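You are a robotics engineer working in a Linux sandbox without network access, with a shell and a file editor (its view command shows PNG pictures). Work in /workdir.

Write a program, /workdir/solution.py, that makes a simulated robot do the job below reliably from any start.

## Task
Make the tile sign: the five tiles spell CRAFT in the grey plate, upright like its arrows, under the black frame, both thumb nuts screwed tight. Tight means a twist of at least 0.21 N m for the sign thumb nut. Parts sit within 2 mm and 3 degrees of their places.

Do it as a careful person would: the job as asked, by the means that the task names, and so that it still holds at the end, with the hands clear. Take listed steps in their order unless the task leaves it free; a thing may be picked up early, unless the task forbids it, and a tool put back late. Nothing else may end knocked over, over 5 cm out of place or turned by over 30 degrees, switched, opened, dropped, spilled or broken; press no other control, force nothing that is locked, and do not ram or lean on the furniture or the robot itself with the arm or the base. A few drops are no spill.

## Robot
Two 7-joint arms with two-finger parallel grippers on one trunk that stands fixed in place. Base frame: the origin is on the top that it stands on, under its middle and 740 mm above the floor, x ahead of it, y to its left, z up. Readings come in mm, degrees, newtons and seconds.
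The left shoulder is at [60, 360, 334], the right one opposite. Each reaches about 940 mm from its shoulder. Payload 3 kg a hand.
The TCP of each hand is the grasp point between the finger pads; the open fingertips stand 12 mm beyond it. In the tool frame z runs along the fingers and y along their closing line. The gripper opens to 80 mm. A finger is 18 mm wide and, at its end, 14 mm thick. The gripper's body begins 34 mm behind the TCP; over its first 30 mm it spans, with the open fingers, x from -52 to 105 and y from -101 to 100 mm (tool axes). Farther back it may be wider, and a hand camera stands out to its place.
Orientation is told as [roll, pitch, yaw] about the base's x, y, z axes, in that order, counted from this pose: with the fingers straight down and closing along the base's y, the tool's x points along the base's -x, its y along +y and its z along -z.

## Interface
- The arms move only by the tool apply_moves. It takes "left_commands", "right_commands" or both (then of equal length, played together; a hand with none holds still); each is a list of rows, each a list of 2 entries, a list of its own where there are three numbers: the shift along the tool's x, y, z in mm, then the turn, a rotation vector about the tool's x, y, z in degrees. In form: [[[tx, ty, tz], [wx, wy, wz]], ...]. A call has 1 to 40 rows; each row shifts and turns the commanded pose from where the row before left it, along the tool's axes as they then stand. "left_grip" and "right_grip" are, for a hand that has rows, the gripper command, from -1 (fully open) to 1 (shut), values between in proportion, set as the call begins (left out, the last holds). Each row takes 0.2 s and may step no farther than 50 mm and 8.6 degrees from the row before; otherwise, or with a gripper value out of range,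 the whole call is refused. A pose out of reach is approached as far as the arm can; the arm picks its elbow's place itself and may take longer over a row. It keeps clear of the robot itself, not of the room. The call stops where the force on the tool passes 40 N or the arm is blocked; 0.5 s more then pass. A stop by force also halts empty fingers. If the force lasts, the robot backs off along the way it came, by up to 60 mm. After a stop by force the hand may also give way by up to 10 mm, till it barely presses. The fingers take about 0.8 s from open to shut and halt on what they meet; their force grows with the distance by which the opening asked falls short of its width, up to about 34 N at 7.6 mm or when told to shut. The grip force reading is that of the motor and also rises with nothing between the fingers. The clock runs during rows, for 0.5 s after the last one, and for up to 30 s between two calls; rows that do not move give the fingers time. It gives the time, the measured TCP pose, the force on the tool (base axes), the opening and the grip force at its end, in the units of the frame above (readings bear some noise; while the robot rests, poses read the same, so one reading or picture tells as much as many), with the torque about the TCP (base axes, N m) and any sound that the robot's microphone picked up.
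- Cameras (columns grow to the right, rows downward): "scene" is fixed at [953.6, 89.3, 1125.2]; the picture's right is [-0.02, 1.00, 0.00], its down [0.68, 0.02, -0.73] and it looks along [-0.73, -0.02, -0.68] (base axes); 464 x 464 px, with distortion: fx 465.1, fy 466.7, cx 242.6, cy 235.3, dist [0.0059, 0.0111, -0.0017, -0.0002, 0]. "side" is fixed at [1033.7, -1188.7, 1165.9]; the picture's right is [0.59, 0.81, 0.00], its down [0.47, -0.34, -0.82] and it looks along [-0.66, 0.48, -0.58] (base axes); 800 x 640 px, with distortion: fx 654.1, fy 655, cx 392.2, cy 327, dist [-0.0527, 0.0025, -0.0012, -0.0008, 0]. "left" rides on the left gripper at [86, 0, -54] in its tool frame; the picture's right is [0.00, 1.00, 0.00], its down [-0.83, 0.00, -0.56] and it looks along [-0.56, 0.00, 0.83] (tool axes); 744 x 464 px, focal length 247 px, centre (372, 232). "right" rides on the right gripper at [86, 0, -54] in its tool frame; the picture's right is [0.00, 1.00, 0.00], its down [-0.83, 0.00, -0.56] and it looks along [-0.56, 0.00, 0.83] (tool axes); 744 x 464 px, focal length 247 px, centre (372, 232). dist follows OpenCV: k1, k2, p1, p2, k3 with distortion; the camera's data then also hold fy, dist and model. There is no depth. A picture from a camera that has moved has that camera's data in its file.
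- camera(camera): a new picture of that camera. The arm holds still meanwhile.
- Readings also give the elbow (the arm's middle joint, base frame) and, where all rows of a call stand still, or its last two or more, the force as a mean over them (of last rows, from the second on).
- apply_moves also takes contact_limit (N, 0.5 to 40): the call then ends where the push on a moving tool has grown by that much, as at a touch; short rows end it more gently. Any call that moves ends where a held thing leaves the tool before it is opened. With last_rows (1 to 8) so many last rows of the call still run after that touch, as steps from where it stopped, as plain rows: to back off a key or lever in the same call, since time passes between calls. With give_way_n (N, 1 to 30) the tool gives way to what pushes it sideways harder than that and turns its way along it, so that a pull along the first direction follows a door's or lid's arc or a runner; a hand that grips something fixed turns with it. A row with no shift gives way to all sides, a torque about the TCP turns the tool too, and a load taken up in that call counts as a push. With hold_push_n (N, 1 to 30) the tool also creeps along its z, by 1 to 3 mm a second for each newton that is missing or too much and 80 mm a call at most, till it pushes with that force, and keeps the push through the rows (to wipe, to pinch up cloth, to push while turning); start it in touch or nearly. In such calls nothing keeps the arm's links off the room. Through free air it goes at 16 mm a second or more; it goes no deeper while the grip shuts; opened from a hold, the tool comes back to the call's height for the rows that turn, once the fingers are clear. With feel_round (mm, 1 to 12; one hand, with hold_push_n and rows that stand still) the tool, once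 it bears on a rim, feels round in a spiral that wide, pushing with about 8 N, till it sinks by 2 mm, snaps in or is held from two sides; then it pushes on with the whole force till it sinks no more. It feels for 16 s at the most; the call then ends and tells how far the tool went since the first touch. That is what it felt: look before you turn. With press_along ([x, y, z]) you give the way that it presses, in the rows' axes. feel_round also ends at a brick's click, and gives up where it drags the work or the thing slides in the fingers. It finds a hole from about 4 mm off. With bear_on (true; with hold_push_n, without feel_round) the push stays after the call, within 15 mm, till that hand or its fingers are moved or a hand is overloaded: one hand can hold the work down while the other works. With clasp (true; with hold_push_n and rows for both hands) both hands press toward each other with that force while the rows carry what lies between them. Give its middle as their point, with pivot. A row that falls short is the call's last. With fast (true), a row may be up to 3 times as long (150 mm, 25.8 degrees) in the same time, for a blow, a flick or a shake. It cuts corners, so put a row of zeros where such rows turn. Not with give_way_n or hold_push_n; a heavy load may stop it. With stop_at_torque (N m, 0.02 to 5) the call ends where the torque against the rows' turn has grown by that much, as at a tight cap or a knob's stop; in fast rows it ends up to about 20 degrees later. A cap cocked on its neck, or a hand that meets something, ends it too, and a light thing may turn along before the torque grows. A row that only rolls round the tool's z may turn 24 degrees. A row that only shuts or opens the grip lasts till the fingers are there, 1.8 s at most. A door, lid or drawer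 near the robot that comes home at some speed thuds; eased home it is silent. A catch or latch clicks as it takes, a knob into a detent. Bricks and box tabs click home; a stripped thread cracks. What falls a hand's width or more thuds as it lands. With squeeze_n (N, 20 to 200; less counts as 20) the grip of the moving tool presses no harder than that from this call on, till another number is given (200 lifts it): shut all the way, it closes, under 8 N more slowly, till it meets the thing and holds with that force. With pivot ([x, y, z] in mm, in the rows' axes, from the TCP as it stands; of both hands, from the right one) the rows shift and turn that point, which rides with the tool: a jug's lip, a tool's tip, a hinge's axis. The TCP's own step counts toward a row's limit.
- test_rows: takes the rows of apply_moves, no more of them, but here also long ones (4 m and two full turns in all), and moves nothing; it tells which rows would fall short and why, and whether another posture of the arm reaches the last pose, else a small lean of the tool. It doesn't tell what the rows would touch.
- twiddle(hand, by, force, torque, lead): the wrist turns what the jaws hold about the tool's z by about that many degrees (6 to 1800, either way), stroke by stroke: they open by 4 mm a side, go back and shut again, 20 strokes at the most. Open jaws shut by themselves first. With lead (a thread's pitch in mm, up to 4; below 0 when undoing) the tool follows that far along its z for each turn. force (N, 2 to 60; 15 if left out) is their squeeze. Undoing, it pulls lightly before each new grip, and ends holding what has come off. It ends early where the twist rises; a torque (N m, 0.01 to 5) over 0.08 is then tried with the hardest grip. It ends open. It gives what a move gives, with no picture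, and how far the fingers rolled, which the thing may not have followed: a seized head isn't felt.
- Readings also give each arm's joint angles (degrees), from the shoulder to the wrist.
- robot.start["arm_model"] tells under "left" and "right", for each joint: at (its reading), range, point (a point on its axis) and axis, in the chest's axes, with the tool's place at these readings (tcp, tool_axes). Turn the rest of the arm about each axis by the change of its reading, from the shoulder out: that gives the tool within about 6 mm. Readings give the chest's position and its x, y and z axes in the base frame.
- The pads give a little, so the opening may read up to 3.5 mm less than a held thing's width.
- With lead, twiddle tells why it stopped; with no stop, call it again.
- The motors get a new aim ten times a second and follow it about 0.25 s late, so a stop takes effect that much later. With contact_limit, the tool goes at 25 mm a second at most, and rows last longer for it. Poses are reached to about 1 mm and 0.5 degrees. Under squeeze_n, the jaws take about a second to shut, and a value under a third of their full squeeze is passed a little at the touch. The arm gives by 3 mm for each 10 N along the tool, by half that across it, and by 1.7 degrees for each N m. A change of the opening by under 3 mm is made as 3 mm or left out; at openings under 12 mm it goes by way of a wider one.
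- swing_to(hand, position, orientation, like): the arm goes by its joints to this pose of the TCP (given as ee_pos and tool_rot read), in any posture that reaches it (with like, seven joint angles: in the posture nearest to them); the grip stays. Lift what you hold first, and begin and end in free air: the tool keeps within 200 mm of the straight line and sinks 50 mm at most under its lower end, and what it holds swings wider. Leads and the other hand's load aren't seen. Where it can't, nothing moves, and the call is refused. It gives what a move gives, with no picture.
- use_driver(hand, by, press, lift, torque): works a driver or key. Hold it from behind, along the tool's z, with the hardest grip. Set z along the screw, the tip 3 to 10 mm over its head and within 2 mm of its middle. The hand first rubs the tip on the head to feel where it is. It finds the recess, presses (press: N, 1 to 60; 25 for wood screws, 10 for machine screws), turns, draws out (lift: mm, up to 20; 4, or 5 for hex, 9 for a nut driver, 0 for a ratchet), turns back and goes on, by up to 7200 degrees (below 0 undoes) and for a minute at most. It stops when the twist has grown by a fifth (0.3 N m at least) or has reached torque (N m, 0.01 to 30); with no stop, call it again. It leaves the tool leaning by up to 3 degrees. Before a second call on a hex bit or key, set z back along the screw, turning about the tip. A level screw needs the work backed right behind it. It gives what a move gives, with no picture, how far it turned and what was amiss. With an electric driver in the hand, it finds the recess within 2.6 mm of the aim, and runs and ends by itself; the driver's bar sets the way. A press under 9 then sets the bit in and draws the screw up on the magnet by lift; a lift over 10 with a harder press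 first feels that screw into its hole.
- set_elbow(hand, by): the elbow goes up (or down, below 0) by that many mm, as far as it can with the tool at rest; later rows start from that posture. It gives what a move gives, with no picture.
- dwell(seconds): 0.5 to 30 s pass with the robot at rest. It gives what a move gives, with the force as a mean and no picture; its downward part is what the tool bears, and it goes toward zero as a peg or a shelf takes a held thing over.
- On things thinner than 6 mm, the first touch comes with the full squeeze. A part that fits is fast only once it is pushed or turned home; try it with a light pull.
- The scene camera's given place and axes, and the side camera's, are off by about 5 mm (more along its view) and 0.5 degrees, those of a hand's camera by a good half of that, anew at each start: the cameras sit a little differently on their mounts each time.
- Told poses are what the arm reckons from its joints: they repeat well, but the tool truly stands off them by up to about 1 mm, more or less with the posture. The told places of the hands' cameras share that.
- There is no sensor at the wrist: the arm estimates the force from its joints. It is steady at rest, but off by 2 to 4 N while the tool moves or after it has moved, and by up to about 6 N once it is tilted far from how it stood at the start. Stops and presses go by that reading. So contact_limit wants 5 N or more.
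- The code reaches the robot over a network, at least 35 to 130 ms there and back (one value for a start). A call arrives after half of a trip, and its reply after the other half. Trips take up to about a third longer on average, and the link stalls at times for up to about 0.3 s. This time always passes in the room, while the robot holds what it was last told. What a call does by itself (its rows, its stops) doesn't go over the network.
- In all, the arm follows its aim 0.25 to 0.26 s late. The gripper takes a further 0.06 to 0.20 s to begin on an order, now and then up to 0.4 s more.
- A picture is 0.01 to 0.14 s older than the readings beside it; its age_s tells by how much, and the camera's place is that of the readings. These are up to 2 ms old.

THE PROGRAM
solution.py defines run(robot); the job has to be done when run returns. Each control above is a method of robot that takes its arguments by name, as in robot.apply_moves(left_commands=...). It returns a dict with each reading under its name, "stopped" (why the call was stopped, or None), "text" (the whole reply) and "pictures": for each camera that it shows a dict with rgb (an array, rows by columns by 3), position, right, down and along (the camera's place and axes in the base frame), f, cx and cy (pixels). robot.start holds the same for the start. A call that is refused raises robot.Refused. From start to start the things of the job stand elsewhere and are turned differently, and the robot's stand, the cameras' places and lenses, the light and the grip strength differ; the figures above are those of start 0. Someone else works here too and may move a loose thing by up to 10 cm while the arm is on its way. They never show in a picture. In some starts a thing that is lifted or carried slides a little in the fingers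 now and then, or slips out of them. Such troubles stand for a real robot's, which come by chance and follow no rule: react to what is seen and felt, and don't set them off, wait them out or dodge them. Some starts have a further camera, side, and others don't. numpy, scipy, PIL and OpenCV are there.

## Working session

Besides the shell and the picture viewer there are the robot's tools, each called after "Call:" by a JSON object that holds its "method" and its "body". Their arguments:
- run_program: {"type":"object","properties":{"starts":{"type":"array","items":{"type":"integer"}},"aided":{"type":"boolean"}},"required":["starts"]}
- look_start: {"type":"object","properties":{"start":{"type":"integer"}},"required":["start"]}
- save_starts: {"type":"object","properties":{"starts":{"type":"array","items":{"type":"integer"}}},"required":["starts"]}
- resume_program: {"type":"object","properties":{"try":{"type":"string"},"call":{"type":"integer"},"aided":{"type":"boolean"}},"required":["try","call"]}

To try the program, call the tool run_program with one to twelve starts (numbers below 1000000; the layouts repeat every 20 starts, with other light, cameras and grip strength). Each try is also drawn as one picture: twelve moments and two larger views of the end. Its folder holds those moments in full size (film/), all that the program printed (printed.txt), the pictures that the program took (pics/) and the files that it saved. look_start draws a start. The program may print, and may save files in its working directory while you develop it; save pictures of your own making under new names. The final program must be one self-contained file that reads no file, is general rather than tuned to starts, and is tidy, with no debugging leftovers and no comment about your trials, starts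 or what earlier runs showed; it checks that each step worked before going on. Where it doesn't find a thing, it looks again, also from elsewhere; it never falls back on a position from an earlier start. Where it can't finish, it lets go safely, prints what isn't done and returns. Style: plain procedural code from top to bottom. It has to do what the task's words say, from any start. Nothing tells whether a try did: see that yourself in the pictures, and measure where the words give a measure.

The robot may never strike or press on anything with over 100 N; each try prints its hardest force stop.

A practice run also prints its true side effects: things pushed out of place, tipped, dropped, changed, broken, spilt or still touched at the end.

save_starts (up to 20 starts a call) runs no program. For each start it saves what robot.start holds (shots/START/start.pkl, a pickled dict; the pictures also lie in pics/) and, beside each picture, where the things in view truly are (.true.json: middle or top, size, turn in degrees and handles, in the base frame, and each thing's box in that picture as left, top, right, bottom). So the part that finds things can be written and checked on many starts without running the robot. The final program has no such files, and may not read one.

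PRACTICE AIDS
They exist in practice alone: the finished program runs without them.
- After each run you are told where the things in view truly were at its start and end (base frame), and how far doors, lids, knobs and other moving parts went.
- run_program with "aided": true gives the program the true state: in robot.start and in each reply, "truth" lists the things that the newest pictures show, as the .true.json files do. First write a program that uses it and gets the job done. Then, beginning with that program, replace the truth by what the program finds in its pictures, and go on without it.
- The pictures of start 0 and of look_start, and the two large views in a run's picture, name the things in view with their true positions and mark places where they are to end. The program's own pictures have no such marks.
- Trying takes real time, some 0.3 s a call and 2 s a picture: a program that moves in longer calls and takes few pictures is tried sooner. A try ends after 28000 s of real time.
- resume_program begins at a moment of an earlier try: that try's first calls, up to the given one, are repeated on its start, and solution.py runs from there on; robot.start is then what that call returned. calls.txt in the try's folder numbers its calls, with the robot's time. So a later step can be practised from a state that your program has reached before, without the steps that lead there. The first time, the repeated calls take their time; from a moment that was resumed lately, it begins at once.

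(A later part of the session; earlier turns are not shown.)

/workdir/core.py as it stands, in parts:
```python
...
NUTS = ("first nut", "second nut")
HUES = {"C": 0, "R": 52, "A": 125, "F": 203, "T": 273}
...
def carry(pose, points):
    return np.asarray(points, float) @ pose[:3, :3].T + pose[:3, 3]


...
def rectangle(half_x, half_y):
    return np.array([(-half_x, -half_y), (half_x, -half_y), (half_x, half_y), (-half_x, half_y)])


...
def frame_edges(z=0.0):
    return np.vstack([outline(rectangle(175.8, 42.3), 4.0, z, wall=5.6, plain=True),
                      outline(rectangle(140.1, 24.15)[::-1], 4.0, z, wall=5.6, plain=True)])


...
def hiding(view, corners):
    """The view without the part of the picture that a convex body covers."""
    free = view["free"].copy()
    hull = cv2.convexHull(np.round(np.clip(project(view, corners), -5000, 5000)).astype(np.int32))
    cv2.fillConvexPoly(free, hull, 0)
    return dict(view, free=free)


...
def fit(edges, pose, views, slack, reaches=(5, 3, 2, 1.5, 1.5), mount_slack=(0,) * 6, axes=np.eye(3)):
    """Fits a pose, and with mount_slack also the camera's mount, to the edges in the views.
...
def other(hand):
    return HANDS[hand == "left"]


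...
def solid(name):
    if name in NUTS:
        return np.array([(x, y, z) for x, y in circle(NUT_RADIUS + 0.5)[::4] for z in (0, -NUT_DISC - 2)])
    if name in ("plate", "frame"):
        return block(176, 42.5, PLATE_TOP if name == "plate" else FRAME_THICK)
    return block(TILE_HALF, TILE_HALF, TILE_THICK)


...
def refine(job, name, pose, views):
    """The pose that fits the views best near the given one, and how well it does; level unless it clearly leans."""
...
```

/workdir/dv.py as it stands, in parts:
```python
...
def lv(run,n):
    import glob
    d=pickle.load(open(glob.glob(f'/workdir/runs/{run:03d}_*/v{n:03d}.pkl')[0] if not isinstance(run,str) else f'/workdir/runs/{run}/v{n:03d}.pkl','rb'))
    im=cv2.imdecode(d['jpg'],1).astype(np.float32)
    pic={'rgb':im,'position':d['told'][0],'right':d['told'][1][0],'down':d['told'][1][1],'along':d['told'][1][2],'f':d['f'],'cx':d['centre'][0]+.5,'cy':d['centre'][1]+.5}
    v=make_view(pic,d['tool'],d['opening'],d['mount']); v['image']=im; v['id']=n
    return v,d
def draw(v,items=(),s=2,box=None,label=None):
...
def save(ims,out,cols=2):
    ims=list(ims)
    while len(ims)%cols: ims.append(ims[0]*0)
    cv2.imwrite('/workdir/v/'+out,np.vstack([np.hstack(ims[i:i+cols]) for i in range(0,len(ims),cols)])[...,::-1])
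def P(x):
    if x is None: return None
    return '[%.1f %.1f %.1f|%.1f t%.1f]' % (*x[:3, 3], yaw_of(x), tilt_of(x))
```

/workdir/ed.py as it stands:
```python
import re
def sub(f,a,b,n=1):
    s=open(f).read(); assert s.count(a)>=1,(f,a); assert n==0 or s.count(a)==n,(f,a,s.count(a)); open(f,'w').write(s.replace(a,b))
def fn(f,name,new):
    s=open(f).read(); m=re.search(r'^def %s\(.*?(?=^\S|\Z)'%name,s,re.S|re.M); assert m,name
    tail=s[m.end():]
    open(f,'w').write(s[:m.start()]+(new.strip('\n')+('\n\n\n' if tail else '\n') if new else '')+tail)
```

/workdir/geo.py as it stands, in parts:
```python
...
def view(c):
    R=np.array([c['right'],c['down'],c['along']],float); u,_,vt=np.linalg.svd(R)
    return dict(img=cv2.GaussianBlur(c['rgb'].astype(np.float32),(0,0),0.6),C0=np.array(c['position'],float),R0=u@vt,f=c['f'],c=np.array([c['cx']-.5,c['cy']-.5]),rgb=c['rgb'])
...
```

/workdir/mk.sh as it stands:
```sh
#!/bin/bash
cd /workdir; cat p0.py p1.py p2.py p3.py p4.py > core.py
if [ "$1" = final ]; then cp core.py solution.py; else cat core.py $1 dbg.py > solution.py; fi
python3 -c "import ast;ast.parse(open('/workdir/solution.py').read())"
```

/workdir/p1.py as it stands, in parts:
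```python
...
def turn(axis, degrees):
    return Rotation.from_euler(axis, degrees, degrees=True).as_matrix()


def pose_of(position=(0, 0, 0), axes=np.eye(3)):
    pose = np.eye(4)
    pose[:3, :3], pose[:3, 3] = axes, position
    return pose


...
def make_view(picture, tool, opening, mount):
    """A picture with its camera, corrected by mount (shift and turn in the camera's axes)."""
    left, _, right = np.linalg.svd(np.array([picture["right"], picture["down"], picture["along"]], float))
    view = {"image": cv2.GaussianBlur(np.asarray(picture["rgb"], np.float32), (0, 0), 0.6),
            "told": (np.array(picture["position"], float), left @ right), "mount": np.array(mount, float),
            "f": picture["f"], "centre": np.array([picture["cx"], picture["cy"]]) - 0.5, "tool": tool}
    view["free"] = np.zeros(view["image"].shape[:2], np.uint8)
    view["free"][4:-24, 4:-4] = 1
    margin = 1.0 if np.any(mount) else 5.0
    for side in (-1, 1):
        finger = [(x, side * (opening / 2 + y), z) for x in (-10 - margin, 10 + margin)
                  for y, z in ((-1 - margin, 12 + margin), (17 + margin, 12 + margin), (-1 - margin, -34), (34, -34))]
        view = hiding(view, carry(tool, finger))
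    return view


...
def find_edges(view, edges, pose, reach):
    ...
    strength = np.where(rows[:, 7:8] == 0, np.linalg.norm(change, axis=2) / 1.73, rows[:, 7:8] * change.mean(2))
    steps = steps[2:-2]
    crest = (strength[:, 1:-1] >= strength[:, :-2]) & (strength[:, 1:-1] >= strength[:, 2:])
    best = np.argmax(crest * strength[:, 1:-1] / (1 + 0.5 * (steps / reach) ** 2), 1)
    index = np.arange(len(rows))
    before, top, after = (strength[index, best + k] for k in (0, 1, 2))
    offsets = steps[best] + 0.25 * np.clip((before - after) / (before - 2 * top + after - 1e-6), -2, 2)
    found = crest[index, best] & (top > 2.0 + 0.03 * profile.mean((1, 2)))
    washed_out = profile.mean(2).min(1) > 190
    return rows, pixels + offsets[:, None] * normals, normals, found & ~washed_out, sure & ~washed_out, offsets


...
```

```bash
cd /workdir; ./lg 028_start9 170 | sed -n '/>bring  frame/,$p' | head -75; echo ------; ./lg 028_start18 170 | sed -n '/>bring  frame/,$p' | head -75
```

```text
>bring  frame  
 >pick_up  frame
  choose_grasp  frame = (left T[0.0 -33.2 2.0|180.0 t0.0] True) 
  #198 232s l apply T[405.6 153.4 65.8|-42.8 t0.4] w31.4 q [ 34  12  -2 155   2  14 -13] F [0.9, -0.6, 2.5] M0.00 G0  
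  #199 233s l apply T[404.8 153.6 134.5|-42.8 t0.4] w31.4 q [ 34  -2  -3 156   0  26 -12] F [0.5, -0.3, 1.4] M-0.08 G0  
  #200 236s l swing T[276.3 40.4 135.1|179.3 t0.1] w31.4 q [  49   -4    7  159    1   25 -125] F [0.8, -0.5, 1.4] M-0.06 G0  
  spot  frame v201 [276.06  40.93  32.44] 25 = P[275.3 43.4 25.8|89.1 t0.0] 
  #202 239s l swing T[308.5 42.9 134.6|-90.8 t0.2] w31.4 q [ 43  -2   9 156   1  26 -40] F [0.6, -1.3, 1.3] M-0.05 G0  
  #204 241s l apply T[308.5 43.5 66.2|-90.9 t0.2] w31.4 q [ 43  12   8 155  -6  14 -35] F [1.1, 0.6, 1.9] M-0.03 G0  
  #206 242s l apply T[308.5 43.4 41.6|-91.0 t0.2] w31.4 q [ 44  17   6 154  -8  10 -33] F [1.3, -0.2, 0.8] M0.07 G0  
  #207 243s l apply T[308.7 43.4 28.0|-90.9 t0.2] w31.4 q [ 45  20   4 153  -9   8 -32] F [1.4, -0.4, 1.9] M0.10 G0  
  #208 244s l apply T[308.6 43.4 28.0|-90.9 t0.2] w18.1 q [ 45  19   4 153  -9   8 -32] F [1.2, 0.1, 3.1] M0.07 G29 [] 
 pick_up  = (left True) 
 >lay_frame  left
  #210 246s l apply T[308.8 43.5 66.2|-90.9 t0.1] w18.1 q [ 42  12   8 155  -6  14 -34] F [-0.6, -2.0, 0.2] M-0.18 G29  
  #211 247s r apply T[429.5 -389.9 539.9|0.1 t0.1] w80.0 q [ -4 -32   0 119   0  93  -4] F [-0.8, -0.9, -0.1] M-0.01 G0  
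  #212 249s r swing T[389.8 -176.7 134.6|87.3 t0.0] w80.0 q [ 24  -5   6 160   1  25 -59] F [0.9, -0.1, 0.0] M0.03 G0  
  #214 250s r apply T[389.6 -177.2 100.9|87.2 t0.1] w80.0 q [ 23   2   6 160   0  18 -58] F [-0.6, 0.1, 0.9] M0.06 G0  
  see_plate  v215 = True P[400.6 37.5 10.8|87.0 t0.0]
  #217 253s l apply T[433.6 37.1 66.1|-92.8 t0.1] w18.1 q [ 33  21   7 138  -7  21 -47] F [-0.3, -1.0, 0.0] M0.02 G29  
   fit see_frame_in_hand (v218) P[401.1 35.3 63.6|86.8 t1.2] 0.47 21
  see_frame_in_hand  left = False 
 lay_frame  = False 
 >set_down  left
  #220 255s l apply T[308.2 43.6 66.4|-90.9 t0.2] w18.1 q [ 41  12   9 155  -8  14 -33] F [0.9, -0.8, 0.1] M-0.05 G29  
  #221 256s l apply T[308.3 43.8 44.4|-90.9 t0.2] w18.1 q [ 43  16   7 154 -11  10 -31] F [1.1, -1.1, 0.5] M0.10 G29  
   #222 258s l apply T[308.4 43.6 28.0|-90.9 t0.1] w18.1 q [ 44  20   5 153 -12   8 -30] F [0.9, -0.1, 1.9] M0.21 G29  STOP row 7 (left hand): touch was asked; the comman
  sink  left 25.12 = 2.88 
  #223 259s l apply T[308.3 43.6 27.9|-90.9 t0.1] w30.1 q [ 44  20   5 153 -12   8 -30] F [0.6, -0.1, 1.9] M0.19 G0  
  #224 260s l apply T[308.5 43.6 66.2|-90.9 t0.1] w30.1 q [ 40  12  10 155  -8  14 -33] F [0.2, -0.3, 1.3] M-0.09 G0  
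 set_down  = None 
 >pick_up  frame
   #225 261s r apply T[389.8 -177.1 135.4|87.2 t0.1] w80.0 q [ 24  -5   6 160   2  25 -59] F [0.7, 1.2, -0.3] M0.00 G0  
   #226 264s r swing T[429.5 -390.4 540.6|-0.1 t0.2] w80.0 q [ -4 -32  -1 119   0  93  -4] F [-0.8, 1.4, 0.3] M-0.14 G0  
  choose_grasp  frame = (left T[0.0 -33.2 2.0|180.0 t0.0] True) 
  #228 265s l apply T[308.6 43.4 66.1|-90.9 t0.1] w30.1 q [ 40  12  10 155  -8  14 -33] F [0.1, -0.5, 1.4] M-0.06 G0  
  #229 266s l apply T[307.9 43.9 135.1|-90.9 t0.1] w30.1 q [ 38  -2  14 156   1  26 -40] F [1.2, -2.4, -0.4] M-0.11 G0  
  #230 268s l swing T[275.0 43.6 134.7|178.8 t0.1] w30.1 q [  43   -4   13  159    2   25 -127] F [2.0, -0.5, 1.2] M-0.07 G0  
  spot  frame v231 [275.19  43.62  25.69] 25 = P[276.1 43.7 25.7|89.0 t0.0] 
  #232 272s l swing T[309.8 42.4 135.3|-90.7 t0.1] w30.1 q [ 36  -2  16 156   1  26 -39] F [0.9, -0.5, 0.9] M-0.05 G0  
  #234 273s l apply T[309.1 43.1 66.0|-90.9 t0.1] w30.1 q [ 37  12  12 154 -11  14 -31] F [0.3, -0.8, 1.9] M0.10 G0  
  #236 274s l apply T[309.5 43.2 41.3|-90.8 t0.1] w30.1 q [ 40  17   9 153 -15  10 -28] F [1.1, 0.0, 1.4] M0.14 G0  
  #237 275s l apply T[308.9 43.2 27.0|-90.8 t0.1] w30.1 q [ 42  20   6 153 -16   8 -27] F [0.9, -1.2, 1.5] M0.15 G0  
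  #238 276s l apply T[308.9 43.1 27.1|-90.9 t0.1] w18.1 q [ 42  20   6 153 -16   8 -27] F [0.9, -1.2, 1.2] M0.14 G29 [] 
 pick_up  = (left True) 
 >lay_frame  left
  #240 278s l apply T[309.3 43.3 66.3|-90.8 t0.1] w18.1 q [ 37  12  13 154 -11  14 -31] F [0.1, -1.1, -1.0] M-0.12 G30  
  #241 279s r apply T[429.9 -389.5 540.4|-0.0 t0.1] w80.0 q [ -4 -32  -1 119   0  93  -4] F [-0.4, 0.8, 0.2] M-0.14 G0  
  #242 282s r swing T[388.7 -177.2 135.1|87.3 t0.1] w80.0 q [ 21  -5   8 161   2  25 -60] F [-0.1, 0.3, 1.0] M0.12 G0  
  #244 282s r apply T[389.4 -177.3 100.7|87.1 t0.1] w80.0 q [ 21   2   8 160   0  18 -58] F [-0.6, 0.8, -0.1] M0.05 G0  
  see_plate  v245 = True P[400.6 37.5 10.8|87.0 t0.0]
  #247 285s l apply T[434.1 35.4 65.6|-93.0 t0.3] w18.1 q [ 28  21  11 138 -12  22 -44] F [0.1, -1.1, 0.5] M0.02 G29  
   fit see_frame_in_hand (v248) P[401.8 34.6 62.9|86.4 t1.5] 0.47 30
  see_frame_in_hand  left = False 
 lay_frame  = False 
 >set_down  left
  #250 287s l apply T[308.6 43.3 65.8|-91.1 t0.2] w18.1 q [ 35  12  14 155 -12  14 -31] F [1.4, -0.7, 0.0] M-0.06 G29  
  #251 288s l apply T[309.3 43.0 43.0|-91.1 t0.1] w18.1 q [ 38  17  10 153 -16  10 -28] F [0.5, -1.4, 0.6] M0.06 G29  
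   #252 290s l apply T[309.1 43.1 27.4|-91.1 t0.2] w18.1 q [ 40  20   8 152 -18   8 -26] F [1.8, -0.2, 0.7] M-0.01 G28  STOP row 7 (left hand): touch was asked; the comma
  sink  left 24.10 = 3.30 
  #253 291s l apply T[309.1 43.0 27.3|-91.1 t0.2] w30.1 q [ 40  20   8 152 -18   8 -26] F [1.8, -0.6, 1.1] M0.02 G0  
  #254 292s l apply T[309.1 43.1 66.3|-91.1 t0.1] w30.1 q [ 34  12  15 154 -12  14 -31] F [1.1, -1.2, 1.1] M-0.06 G0  
 set_down  = None 
 >pick_up  frame
   #255 293s r apply T[389.3 -176.8 135.6|87.2 t0.1] w80.0 q [ 21  -5   8 160   2  25 -60] F [0.7, 1.5, -4.4] M-0.11 G0  
   #256 296s r swing T[429.6 -390.5 540.7|-0.0 t0.1] w80.0 q [ -3 -32  -1 119  -1  93  -4] F [0.0, 1.6, -0.3] M-0.03 G0  
  choose_grasp  frame = (left T[0.0 -33.2 2.0|180.0 t0.0] True) 
  #258 297s l apply T[308.9 43.1 65.9|-91.1 t0.2] w30.1 q [ 34  12  15 154 -12  14 -31] F [1.1, -0.8, 0.5] M-0.09 G0  
  #259 298s l apply T[308.6 43.0 134.7|-91.1 t0.2] w30.1 q [ 31  -2  21 156   2  26 -41] F [1.4, -0.9, 1.0] M-0.10 G0  
  #260 300s l swing T[275.3 43.7 135.0|178.8 t0.2] w30.1 q [  48   -4    8  160    1   25 -126] F [0.4, -1.0, 1.1] M-0.04 G0  
  spot  frame v261 [275.9   43.81  26.13] 25 = P[276.6 43.9 25.8|88.7 t0.0] 
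  #262 304s l swing T[309.8 43.6 135.0|-91.4 t0.1] w30.1 q [ 41  -2  10 156   0  26 -40] F [0.3, -1.9, 0.6] M-0.11 G0  
  #264 305s l apply T[309.4 43.7 66.2|-91.5 t0.1] w30.1 q [ 42  12   8 155  -8  14 -34] F [1.0, -1.0, 2.4] M0.09 G0  
  #266 306s l apply T[309.7 43.4 41.4|-91.5 t0.1] w30.1 q [ 44  17   6 154 -10  10 -32] F [1.2, 0.0, 0.6] M0.04 G0  
  #267 307s l apply T[309.9 43.5 28.0|-91.5 t0.1] w30.1 q [ 45  20   4 153 -12   8 -31] F [0.7, -0.5, 0.8] M0.09 G0  
------
>bring  frame  
 >pick_up  frame
   #193 288s l apply T[270.9 -161.3 135.8|-89.2 t0.3] w65.4 q [ 58  20  10 125  -6  36 -17] F [-0.3, -0.4, 0.2] M0.09 G0  
   #194 291s l swing T[430.1 389.9 540.3|0.1 t0.1] w65.4 q [ -4 -32   0 119   0  93  -4] F [0.2, -0.3, 0.0] M0.01 G0  
  choose_grasp  frame = (right T[0.0 -33.2 2.0|-0.0 t0.0] True) 
  #196 292s r apply T[429.7 -390.3 539.7|-0.0 t0.2] w31.5 q [ -4 -32  -1 119   0  93  -4] F [-1.0, -0.9, -0.9] M-0.06 G0  
  #197 296s r swing T[414.7 -72.9 135.1|170.6 t0.2] w31.5 q [  29    6   10  146   -2   28 -130] F [1.1, -2.0, 0.9] M-0.03 G0  
  spot  frame v198 [414.88 -72.54  27.62] 25 = P[416.1 -72.4 25.8|80.4 t0.0] 
  #199 302s r swing T[448.6 -77.8 134.5|80.3 t0.1] w31.5 q [ 34   9   2 141   0  30 -44] F [-1.4, 0.3, -0.8] M-0.05 G0  
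  #201 303s r apply T[449.0 -77.6 65.4|80.4 t0.1] w31.5 q [ 31  20   4 140  -4  20 -42] F [-1.0, -0.3, 2.0] M-0.11 G0  
  #203 304s r apply T[448.4 -78.1 42.0|80.4 t0.1] w31.5 q [ 31  23   4 140  -5  17 -41] F [-0.3, -1.7, 2.3] M0.03 G0  
  #204 306s r apply T[449.0 -77.6 28.1|80.4 t0.1] w31.5 q [ 32  26   3 139  -5  16 -41] F [0.3, -1.5, 0.1] M0.13 G0  
  #205 307s r apply T[448.9 -77.6 28.1|80.4 t0.1] w18.0 q [ 32  26   3 139  -5  16 -41] F [-0.1, -0.7, 0.1] M0.13 G31 [] 
 pick_up  = (right True) 
 >lay_frame  right
  #207 309s r apply T[449.3 -78.0 66.2|80.4 t0.1] w18.0 q [ 30  19   5 140  -4  20 -41] F [-1.6, -0.8, -1.6] M-0.11 G30  
  #208 310s l apply T[430.0 389.9 540.3|-0.0 t0.2] w80.1 q [ -4 -32   0 119   0  93  -4] F [0.1, -0.4, -0.1] M0.06 G0  
  #209 315s l swing T[261.3 158.1 134.9|-89.3 t0.1] w80.1 q [ -20   16   74  147  150  -32 -190] F [1.3, 0.3, 0.0] M0.22 G0  
  #211 316s l apply T[260.6 158.3 100.8|-89.3 t0.0] w80.1 q [  -7   19   62  149  140  -27 -179] F [0.9, 0.2, 1.0] M0.10 G0  
  see_plate  v212 = True P[264.7 -57.3 11.2|-89.1 t0.0]
  #214 318s r apply T[298.2 -56.4 66.1|90.9 t0.2] w18.0 q [ 40  10  10 158  -8  13 -33] F [-0.1, -1.3, -0.6] M-0.01 G30  
   fit see_frame_in_hand (v215) P[265.4 -57.5 64.0|90.9 t0.3] 0.36 12
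  see_frame_in_hand  right = False 
 lay_frame  = False 
 >set_down  right
  #217 321s r apply T[449.0 -77.8 66.3|80.4 t0.1] w18.0 q [ 29  19   6 140  -6  20 -40] F [0.5, 0.3, -0.1] M-0.06 G30  
  #218 322s r apply T[448.8 -77.7 43.6|80.4 t0.1] w18.0 q [ 32  23   3 140  -5  17 -41] F [0.4, -0.8, -0.8] M-0.02 G30  
   #219 324s r apply T[449.8 -77.1 28.3|80.4 t0.1] w18.0 q [ 32  26   3 139  -5  16 -40] F [0.4, -1.5, 0.6] M-0.11 G30  STOP row 7 (right hand): touch was asked; the comm
  sink  right 25.16 = 3.14 
  #220 325s r apply T[449.0 -77.3 28.0|80.4 t0.1] w30.0 q [ 32  26   3 139  -5  16 -40] F [-0.7, -0.9, 0.6] M-0.03 G0  
  #221 326s r apply T[448.5 -77.6 65.8|80.4 t0.1] w30.0 q [ 31  19   4 140  -4  20 -41] F [1.4, -0.8, -0.2] M-0.02 G0  
 set_down  = None 
 >pick_up  frame
   #222 327s l apply T[260.4 158.5 134.9|-89.3 t0.2] w80.1 q [ -22   18   77  148  146  -32 -185] F [-0.3, 0.5, -0.8] M0.13 G0  
   #223 333s l swing T[429.9 390.5 540.0|-0.1 t0.1] w80.1 q [ -5 -32   0 119   0  93  -5] F [0.9, -0.3, -0.6] M0.13 G0  
  choose_grasp  frame = (right T[0.0 -33.2 2.0|-0.0 t0.0] True) 
  #225 334s r apply T[448.8 -77.7 65.6|80.4 t0.1] w30.0 q [ 31  20   4 140  -4  20 -41] F [0.9, -1.2, 1.9] M-0.02 G0  
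  #226 335s r apply T[448.4 -77.9 134.5|80.4 t0.1] w30.0 q [ 30   9   6 142  -2  30 -43] F [1.6, -1.7, -1.3] M-0.05 G0  
  #227 338s r swing T[417.1 -71.9 135.0|170.4 t0.1] w30.0 q [  27    6   11  146   -2   29 -130] F [-1.0, -0.2, -0.4] M-0.16 G0  
  spot  frame v228 [417.01 -71.9   25.91] 25 = P[416.8 -72.2 25.7|80.4 t0.0] 
  #229 344s r swing T[449.5 -77.4 135.6|80.4 t0.3] w30.0 q [ 32   9   3 141  -1  30 -44] F [-0.9, -1.1, 1.0] M-0.02 G0  
  #231 346s r apply T[449.4 -77.6 66.0|80.5 t0.3] w30.0 q [ 33  20   3 140  -3  21 -42] F [0.2, -2.2, 0.1] M-0.12 G0  
  #233 347s r apply T[450.2 -77.6 41.7|80.5 t0.3] w30.0 q [ 33  24   2 139  -4  18 -42] F [0.6, -0.5, 1.0] M-0.02 G0  
  #234 348s r apply T[449.6 -77.8 27.3|80.5 t0.3] w30.0 q [ 33  26   2 139  -4  16 -41] F [2.3, -0.9, 0.4] M-0.02 G0  
  #235 349s r apply T[449.5 -77.8 27.4|80.5 t0.3] w18.0 q [ 33  26   2 139  -4  16 -41] F [2.1, -1.3, -0.4] M0.04 G30 [] 
 pick_up  = (right True) 
 >lay_frame  right
  #237 351s r apply T[449.6 -78.0 66.1|80.5 t0.3] w18.0 q [ 32  19   3 140  -4  21 -42] F [1.8, 1.0, -1.7] M-0.15 G30  
  #238 352s l apply T[430.0 389.7 539.8|-0.2 t0.1] w80.1 q [ -5 -32   0 119   0  93  -5] F [0.9, -0.9, -0.7] M0.12 G0  
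  #239 358s l swing T[261.1 157.4 134.9|-89.3 t0.1] w80.1 q [ -19   16   73  147  150  -32 -190] F [0.0, 0.4, 0.5] M0.10 G0  
  #241 360s l apply T[261.1 158.3 101.3|-89.1 t0.0] w80.1 q [  -7   19   62  149  140  -28 -179] F [-0.2, 0.7, 0.6] M0.23 G0  
  see_plate  v242 = True P[264.4 -57.3 11.1|-89.1 t0.0]
  #244 362s r apply T[296.8 -56.9 66.1|90.6 t0.2] w18.0 q [ 42  10   8 158  -8  12 -33] F [1.8, -1.0, -1.1] M-0.09 G30  
   fit see_frame_in_hand (v245) P[264.3 -57.2 64.5|90.6 t0.2] 0.33 11
  see_frame_in_hand  right = False 
 lay_frame  = False 
 >set_down  right
  #247 364s r apply T[449.7 -78.1 65.7|80.4 t0.2] w18.0 q [ 33  19   3 140  -3  20 -42] F [0.1, 0.3, -0.5] M-0.11 G30  
  #248 365s r apply T[449.2 -78.7 43.3|80.4 t0.1] w18.0 q [ 33  23   2 140  -4  17 -42] F [-0.8, -0.4, -0.9] M0.08 G30  
   #249 368s r apply T[449.9 -77.7 27.5|80.4 t0.1] w18.0 q [ 33  26   2 139  -4  16 -42] F [-1.0, -2.1, 2.3] M0.01 G30  STOP row 7 (right hand): touch was asked; the comm
  sink  right 24.40 = 3.10 
  #250 369s r apply T[449.9 -77.7 27.5|80.4 t0.1] w30.0 q [ 33  26   2 139  -4  16 -42] F [0.2, -1.8, 1.1] M0.00 G0  
  #251 370s r apply T[449.2 -78.5 66.1|80.4 t0.1] w30.0 q [ 32  19   3 140  -3  20 -42] F [1.9, -1.2, -1.8] M-0.12 G0  
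 set_down  = None 
 >pick_up  frame
   #252 371s l apply T[260.9 157.4 135.0|-89.1 t0.2] w80.1 q [ -22   18   77  148  146  -32 -185] F [0.8, 1.2, 0.0] M0.29 G0  
   #253 376s l swing T[429.6 389.5 540.0|-0.1 t0.1] w80.1 q [ -4 -32   0 119   0  93  -4] F [0.7, -0.5, 0.5] M0.01 G0  
  choose_grasp  frame = (right T[0.0 -33.2 2.0|-0.0 t0.0] True) 
  #255 377s r apply T[449.5 -78.1 66.0|80.4 t0.1] w30.0 q [ 32  19   3 140  -3  20 -42] F [1.6, -1.6, 0.3] M-0.09 G0  
  #256 378s r apply T[449.2 -78.6 134.7|80.3 t0.1] w30.0 q [ 31   9   5 141  -2  30 -43] F [-1.1, -0.9, -1.5] M-0.14 G0  
  #257 381s r swing T[416.7 -72.5 134.6|170.5 t0.0] w30.0 q [  29    6   10  146   -2   29 -130] F [2.2, -2.0, 0.6] M-0.09 G0  
  spot  frame v258 [417.18 -72.09  25.74] 25 = P[417.6 -72.2 25.8|80.3 t0.0] 
  #259 387s r swing T[450.3 -77.6 135.5|80.3 t0.1] w30.0 q [ 34   9   2 141  -1  30 -44] F [0.1, -0.6, -0.2] M-0.07 G0  
  #261 389s r apply T[450.0 -78.1 65.8|80.4 t0.1] w30.0 q [ 34  20   2 140  -2  20 -43] F [-1.6, 0.7, 1.4] M-0.11 G0  
  #263 390s r apply T[449.7 -78.0 41.3|80.4 t0.1] w30.0 q [ 34  24   2 139  -2  17 -43] F [1.3, -0.1, 2.2] M0.01 G0  
```

```bash
cd /workdir && for r in 028_start0 028_start4; do ./lg $r 170 | grep 'fit see_frame'; done; cat > t44.py <<'E'
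from dv import *
ims=[]
for r,n in (('028_start9',218),('028_start18',215),('026_start1',193),('026_start1',200)):
    v,d=lv(r,n); job=d['job']; hand=other(d['hand'])
    tool=job['aim'][hand]
    exp=tool@np.linalg.inv(job['grasp'][hand])
    v=hiding(v, carry(tool, [(x, y, z) for x, y in rectangle(30, 104) for z in (-32, -120)]))
    v=hiding(v, carry(tool, [(x, y, z) for x, y in rectangle(12, 32) for z in (13, -34)]))
    f=fit(frame_edges(), exp, [v], (5, 3, 3, 2, 2, 1), (9, 6, 4, 2, 1.5, 1.5))
    print(r,n,P(exp),P(f[0]),f[2],f[3],[(x['centre'],x['yaw'],x['tilt']) for x in d['truth'] if 'sign frame' in x['name'] or 'plate' in x['name']])
    ims.append(draw(v,[(frame_edges(),f[0])],2.4,(200,200,544,464)))
save(ims,'a.png',2)
E
python3 t44.py
```

```text
   fit see_frame_in_hand (v279) P[343.6 44.4 63.7|90.4 t0.2] 0.58 19
   fit see_frame_in_hand (v282) P[343.8 44.6 51.3|90.2 t0.3] 0.82 33
   fit see_frame_in_hand (v292) P[343.8 44.7 38.1|90.2 t0.1] 0.69 28
   fit see_frame_in_hand (v183) P[253.5 25.4 65.1|95.4 t0.4] 0.70 21
   fit see_frame_in_hand (v186) P[252.6 24.7 52.2|95.4 t0.5] 0.79 26
   fit see_frame_in_hand (v194) P[252.3 24.2 38.8|95.4 t0.3] 0.64 31
028_start9 218 [400.6 37.5 63.6|87.0 t0.0] [401.1 35.1 64.7|87.0 t0.9] 0.48322147651006714 16 [([399.0, 38.0, 19.0], 87.0, 0), ([400.0, 39.0, 61.0], 87.0, 0)]
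028_start18 215 [264.7 -57.3 63.7|90.9 t0.0] [265.3 -57.5 64.0|90.9 t0.3] 0.36363636363636365 12 [([264.0, -57.0, 19.0], -89.0, 0), ([265.0, -58.0, 61.0], -89.0, 0)]
026_start1 193 [387.9 -64.5 64.4|91.5 t0.0] [388.0 -64.7 62.9|91.5 t0.6] 0.6094674556213018 33 [([388.0, -65.0, 19.0], 91.0, 0), ([388.0, -66.0, 61.0], 91.0, 0)]
026_start1 200 [387.9 -64.5 38.8|91.5 t0.0] [387.7 -65.1 38.5|91.4 t0.3] 0.6096256684491979 31 [([388.0, -65.0, 19.0], 91.0, 0), ([388.0, -66.0, 37.0], 92.0, 1)]
```

View /workdir/v/a.png

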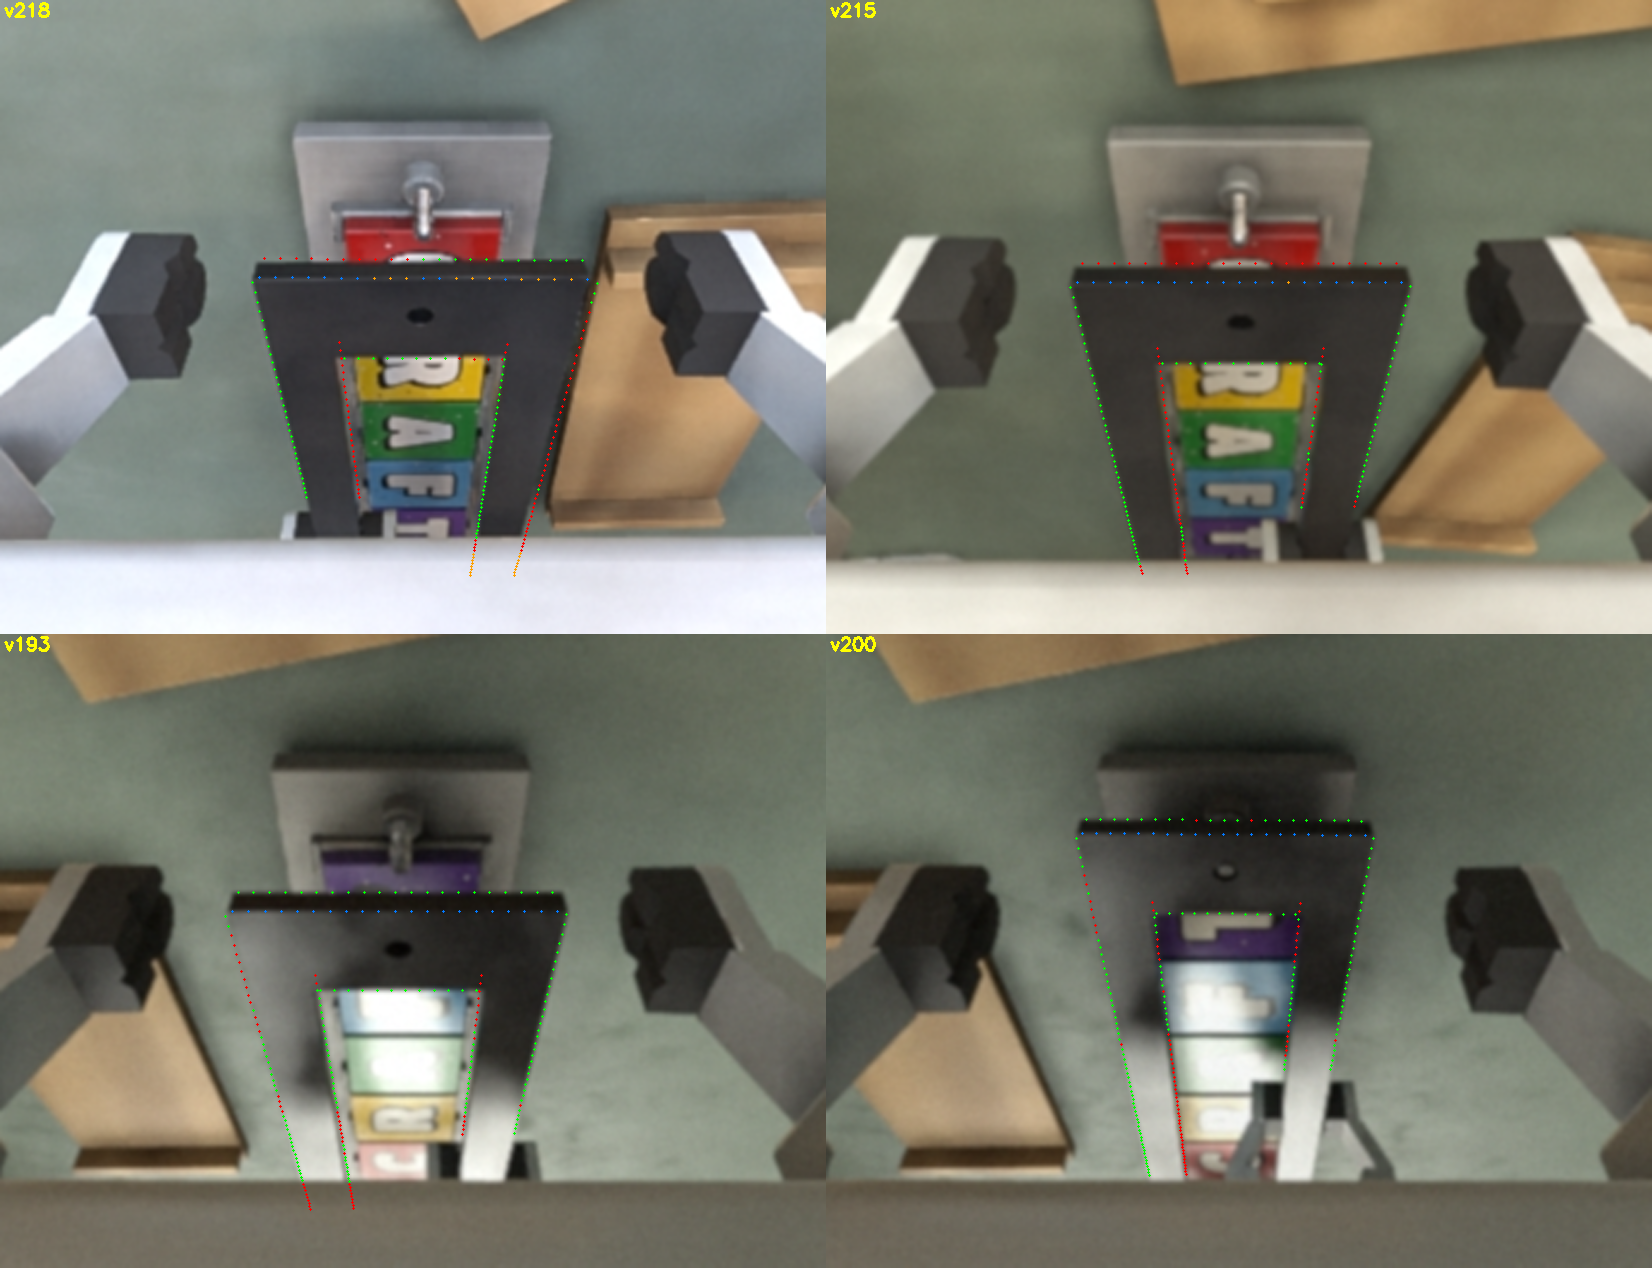

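```bash
cd /workdir && cat > reg.py <<'E'
# regression over saved views: shares and errors against truth
from dv import *
import glob
NM={'C':'red letter tile','R':'yellow letter tile','A':'green letter tile','F':'blue letter tile','T':'purple letter tile','plate':'sign plate','frame':'sign frame'}
runs=sys.argv[1:] or ['026_start1','028_start0','028_start4','028_start9','028_start18']
S={}
for r in runs:
    log=open('runs/%s/printed.txt'%r).read().split('\n')
    import re
    fr=0
    for l in log:
        m=re.match(r' *spot  (.*) v(\d+) \[.*\] (\d+) = P\[(\S+) (\S+) (\S+)\|(\S+) t(\S+)\]',l)
        if m and int(m[3])<200:
            name=m[1]; v,d=lv(r,int(m[2]))
            if not np.any(v['mount']) or float(m[8])>1: continue
            if name=='frame':
                fr+=1
                if fr>4: continue
            job=d['job']; pose=pose_of([float(m[k]) for k in (4,5,6)],turn('z',float(m[7])))
            p,share=refine(job,name,pose,[v])
            tr=min([x for x in d['truth'] if x['name']==NM.get(name,'sign thumb nut')],key=lambda x:np.linalg.norm(np.array(x['centre'][:2])-p[:2,3]),default=None)
            if tr is None: continue
            e=p[:3,3]-(*tr['centre'][:2],tr['foot_top_z'][1] if name!='plate' else 11)
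            S.setdefault('tile' if name in HUES else 'nut' if name in NUTS else name,[]).append((share,*e))
        m=re.match(r' *see_plate  v(\d+) = True P\[(\S+) (\S+) (\S+)\|(\S+) t',l)
        if m:
            v,d=lv(r,int(m[1])); job=d['job']; h=d['hand']
            if job['held'][other(h)]:
                fr+=1
                if fr>8: continue
                v=hiding(v,carry(job['aim'][other(h)]@np.linalg.inv(job['grasp'][other(h)]),solid('frame')))
            if job['held'][h]: v=hiding(v,carry(v['tool']@np.linalg.inv(job['grasp'][h]),solid(job['held'][h])))
            tr=[x for x in d['truth'] if x['name']=='sign plate'][0]
            on=[x for x in d['truth'] if x['name']=='sign frame' and np.linalg.norm(np.array(x['centre'])-tr['centre'])<9]
            if on and 'frame' not in job['done']: job['done'].append('frame')
            p,share=refine(job,'plate',pose_of([float(m[k]) for k in (2,3,4)],turn('z',float(m[5]))),[v])
            S.setdefault('plate+f' if on else 'plate w' if job['held'][other(h)] else 'plate s',[]).append((share,*(p[:3,3]-(*tr['centre'][:2],11))))
for k,a in S.items():
    a=np.array(a); print('%-8s'%k,len(a),'share min %.2f p10 %.2f mean %.2f'%(a[:,0].min(),np.percentile(a[:,0],10),a[:,0].mean()),'err mean',a[:,1:].mean(0),'sd',a[:,1:].std(0))
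E
cat > t44.py <<'E'
from dv import *
ims=[]
for r,ns in (('028_start9',(218,248)),('028_start18',(215,245)),('026_start1',(193,196,200)),('028_start0',(279,282,292)),('028_start4',(183,186,194)),('020_start8',(19,22,25))):
  for n in ns:
    v,d=lv(r,n); job=d['job']; hand=other(d['hand'])
    if job['held'][hand]!='frame': continue
    tool=job['aim'][hand]
    exp=tool@np.linalg.inv(job['grasp'][hand])
    v=hiding(v, carry(tool, [(x, y, z) for x, y in rectangle(30, 104) for z in (-32, -120)]))
    v=hiding(v, carry(tool, [(x, y, z) for x, y in rectangle(12, 32) for z in (13, -34)]))
    f=fit(frame_edges(), exp, [v], (3, 2, 3, 1, 2, 0.7), (9, 6, 4, 2, 1.5, 1.5),axes=exp[:3,:3])
    T={x['name']:np.array(x['centre']) for x in d['truth']}
    print(r,n,P(exp),P(f[0]),'%.2f'%f[2],f[3],'est-plate',f[0][:3,3]-job['where']['plate'][:3,3]*(1,1,0),'true',T['sign frame']-T['sign plate']*(1,1,0)+(0,0,3))
    ims.append(draw(v,[(frame_edges(),f[0])],2.4,(200,200,544,464)))
save(ims[0:3:2]+ims[4:7:2],'a.png',2)
E
python3 reg.py; python3 t44.py; cp p1.py p1_before.py
cat > e2.py <<'E'
from ed import *
sub('p1.py','''    view["free"][4:-24, 4:-4] = 1''','''    view["free"][4:-46, 4:-4] = 1''')
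sub('p1.py','''    washed_out = profile.mean(2).min(1) > 190
    return rows,''','''    grey = profile.mean(2)
    washed_out = grey.min(1) > 190
    inner, outer = (grey[index, np.clip(best + 2 + k, 0, grey.shape[1] - 1)] for k in (-3, 3))
    rows[:, 7] = np.tanh(1.5 * np.log((np.maximum(inner, 0) + 10) / (np.maximum(outer, 0) + 10)))
    return rows,''')
E
python3 e2.py; ./mk.sh; python3 reg.py; python3 t44.py
```

```text
tile     57 share min 0.97 p10 1.00 mean 1.00 err mean [ 0.05  0.02 -0.12] sd [0.92 0.58 0.45]
plate s  52 share min 0.48 p10 0.65 mean 0.82 err mean [ 0.15 -0.02 -0.09] sd [0.71 0.47 0.14]
frame    10 share min 0.71 p10 0.73 mean 0.80 err mean [ 0.17 -0.08 -0.35] sd [0.79 0.61 0.09]
plate w  11 share min 0.59 p10 0.74 mean 0.83 err mean [ 0.74 -0.16 -0.01] sd [0.78 0.4  0.19]
plate+f  16 share min 0.58 p10 0.65 mean 0.79 err mean [-0.4  -0.06 -0.11] sd [0.55 0.56 0.19]
nut      7 share min 0.93 p10 0.93 mean 0.97 err mean [-0.47  0.09 -0.15] sd [0.9  0.85 0.62]
028_start9 218 [400.6 37.5 63.6|87.0 t0.0] [400.9 35.6 64.4|86.9 t0.8] 0.49 21 est-plate [ 0.28 -1.89 64.41] true [ 1.  1. 64.]
028_start9 248 [400.6 37.5 64.6|87.0 t0.0] [401.1 34.2 65.1|86.8 t0.4] 0.39 13 est-plate [ 0.46 -3.34 65.12] true [ 2.  0. 64.]
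028_start18 215 [264.7 -57.3 63.7|90.9 t0.0] [265.3 -57.5 64.0|90.9 t0.3] 0.36 12 est-plate [ 0.67 -0.13 63.96] true [ 1. -1. 64.]
028_start18 245 [264.4 -57.3 64.3|90.9 t0.0] [264.3 -57.1 64.5|90.6 t0.2] 0.33 11 est-plate [-0.15  0.11 64.5 ] true [ 0.  0. 64.]
026_start1 193 [387.9 -64.5 64.4|91.5 t0.0] [388.0 -64.7 62.9|91.5 t0.5] 0.61 33 est-plate [ 0.12 -0.24 62.88] true [ 0. -1. 64.]
026_start1 196 [387.9 -64.5 51.8|91.5 t0.0] [387.7 -64.6 51.4|91.4 t0.1] 0.54 24 est-plate [-0.22 -0.11 51.42] true [ 0. -1. 53.]
026_start1 200 [387.9 -64.5 38.8|91.5 t0.0] [387.7 -65.1 38.5|91.4 t0.2] 0.60 31 est-plate [-0.19 -0.57 38.5 ] true [ 0. -1. 40.]
028_start0 279 [343.9 44.9 64.4|90.2 t0.0] [343.6 44.5 63.7|90.4 t0.2] 0.55 18 est-plate [-0.32 -0.4  63.73] true [ 0. -1. 65.]
028_start0 282 [343.9 44.9 51.9|90.2 t0.0] [343.8 44.6 51.3|90.2 t0.3] 0.82 33 est-plate [-0.07 -0.3  51.34] true [ 0. -1. 52.]
028_start0 292 [343.7 44.9 38.9|90.3 t0.0] [343.8 44.7 38.3|90.2 t0.1] 0.69 28 est-plate [-0.08 -0.17 38.27] true [ 0. -1. 39.]
028_start4 183 [252.9 24.8 64.4|95.3 t0.0] [253.5 25.4 65.1|95.4 t0.4] 0.70 21 est-plate [ 0.6   0.68 65.14] true [ 1.  2. 65.]
028_start4 186 [252.9 24.8 52.0|95.3 t0.0] [252.6 24.7 52.3|95.4 t0.4] 0.79 26 est-plate [-0.29 -0.03 52.26] true [ 0.  1. 52.]
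028_start4 194 [252.9 24.7 39.0|95.3 t0.0] [252.3 24.3 39.0|95.4 t0.2] 0.63 31 est-plate [-0.54 -0.51 38.95] true [ 0.  1. 38.]
020_start8 19 [408.3 -77.4 58.5|96.8 t0.0] [410.5 -79.8 58.6|95.9 t0.8] 0.70 19 est-plate [150.47  -3.6   58.57] true [149.  -1.  58.]
020_start8 22 [261.0 -76.3 58.5|87.0 t0.0] [263.1 -77.8 57.9|87.5 t0.1] 0.48 16 est-plate [ 2.11 -1.52 57.89] true [ 2.  0. 58.]
020_start8 25 [261.0 -76.3 52.4|87.0 t0.0] [262.6 -71.3 53.4|87.3 t1.9] 0.12 4 est-plate [ 1.52  4.96 53.44] true [ 1.  1. 54.]
tile     57 share min 0.97 p10 1.00 mean 1.00 err mean [ 0.05  0.03 -0.16] sd [0.92 0.58 0.46]
plate s  52 share min 0.52 p10 0.62 mean 0.82 err mean [ 0.15 -0.01 -0.11] sd [0.7  0.48 0.12]
frame    10 share min 0.73 p10 0.74 mean 0.82 err mean [ 0.19 -0.11 -0.19] sd [0.79 0.6  0.08]
plate w  11 share min 0.00 p10 0.70 mean 0.85 err mean [ 0.7  -0.18 -0.01] sd [0.79 0.44 0.1 ]
plate+f  16 share min 0.56 p10 0.61 mean 0.79 err mean [-0.4  -0.07 -0.06] sd [0.53 0.54 0.16]
nut      7 share min 0.93 p10 0.95 mean 0.98 err mean [-0.39 -0.04 -0.33] sd [1.   0.74 0.61]
028_start9 218 [400.6 37.5 63.6|87.0 t0.0] [401.5 35.9 65.6|87.0 t0.4] 0.72 33 est-plate [ 0.88 -1.56 65.56] true [ 1.  1. 64.]
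028_start9 248 [400.6 37.5 64.6|87.0 t0.0] [401.8 35.7 66.0|86.8 t0.4] 0.73 32 est-plate [ 1.24 -1.79 66.04] true [ 2.  0. 64.]
028_start18 215 [264.7 -57.3 63.7|90.9 t0.0] [265.1 -56.5 65.5|90.9 t0.5] 0.86 33 est-plate [ 0.44  0.83 65.46] true [ 1. -1. 64.]
028_start18 245 [264.4 -57.3 64.3|90.9 t0.0] [264.2 -56.0 65.9|90.6 t0.2] 0.91 30 est-plate [-0.18  1.29 65.89] true [ 0.  0. 64.]
026_start1 193 [387.9 -64.5 64.4|91.5 t0.0] [388.1 -64.2 62.6|91.5 t0.8] 0.74 33 est-plate [ 0.22  0.31 62.63] true [ 0. -1. 64.]
026_start1 196 [387.9 -64.5 51.8|91.5 t0.0] [387.7 -64.5 51.4|91.4 t0.1] 0.61 24 est-plate [-0.15  0.02 51.36] true [ 0. -1. 53.]
026_start1 200 [387.9 -64.5 38.8|91.5 t0.0] [387.8 -64.8 38.5|91.4 t0.3] 0.61 30 est-plate [-0.12 -0.26 38.48] true [ 0. -1. 40.]
028_start0 279 [343.9 44.9 64.4|90.2 t0.0] [343.6 44.8 63.6|90.4 t0.3] 0.55 18 est-plate [-0.3 -0.1 63.6] true [ 0. -1. 65.]
028_start0 282 [343.9 44.9 51.9|90.2 t0.0] [343.9 45.0 51.4|90.2 t0.5] 0.82 33 est-plate [-0.05  0.15 51.41] true [ 0. -1. 52.]
028_start0 292 [343.7 44.9 38.9|90.3 t0.0] [343.8 45.0 38.2|90.2 t0.3] 0.69 28 est-plate [-0.09  0.1  38.21] true [ 0. -1. 39.]
028_start4 183 [252.9 24.8 64.4|95.3 t0.0] [253.5 25.4 65.1|95.4 t0.4] 0.70 21 est-plate [ 0.59  0.68 65.14] true [ 1.  2. 65.]
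028_start4 186 [252.9 24.8 52.0|95.3 t0.0] [252.5 25.2 52.1|95.4 t0.1] 0.88 29 est-plate [-0.36  0.46 52.06] true [ 0.  1. 52.]
028_start4 194 [252.9 24.7 39.0|95.3 t0.0] [252.3 24.3 38.9|95.4 t0.2] 0.64 31 est-plate [-0.55 -0.49 38.93] true [ 0.  1. 38.]
020_start8 19 [408.3 -77.4 58.5|96.8 t0.0] [410.7 -78.2 58.5|96.6 t0.4] 0.95 27 est-plate [150.59  -1.97  58.49] true [149.  -1.  58.]
020_start8 22 [261.0 -76.3 58.5|87.0 t0.0] [262.8 -75.1 58.9|87.3 t0.5] 0.78 30 est-plate [ 1.81  1.17 58.9 ] true [ 2.  0. 58.]
020_start8 25 [261.0 -76.3 52.4|87.0 t0.0] [262.2 -68.8 54.3|87.2 t0.6] 0.09 3 est-plate [ 1.19  7.5  54.27] true [ 1.  1. 54.]
```

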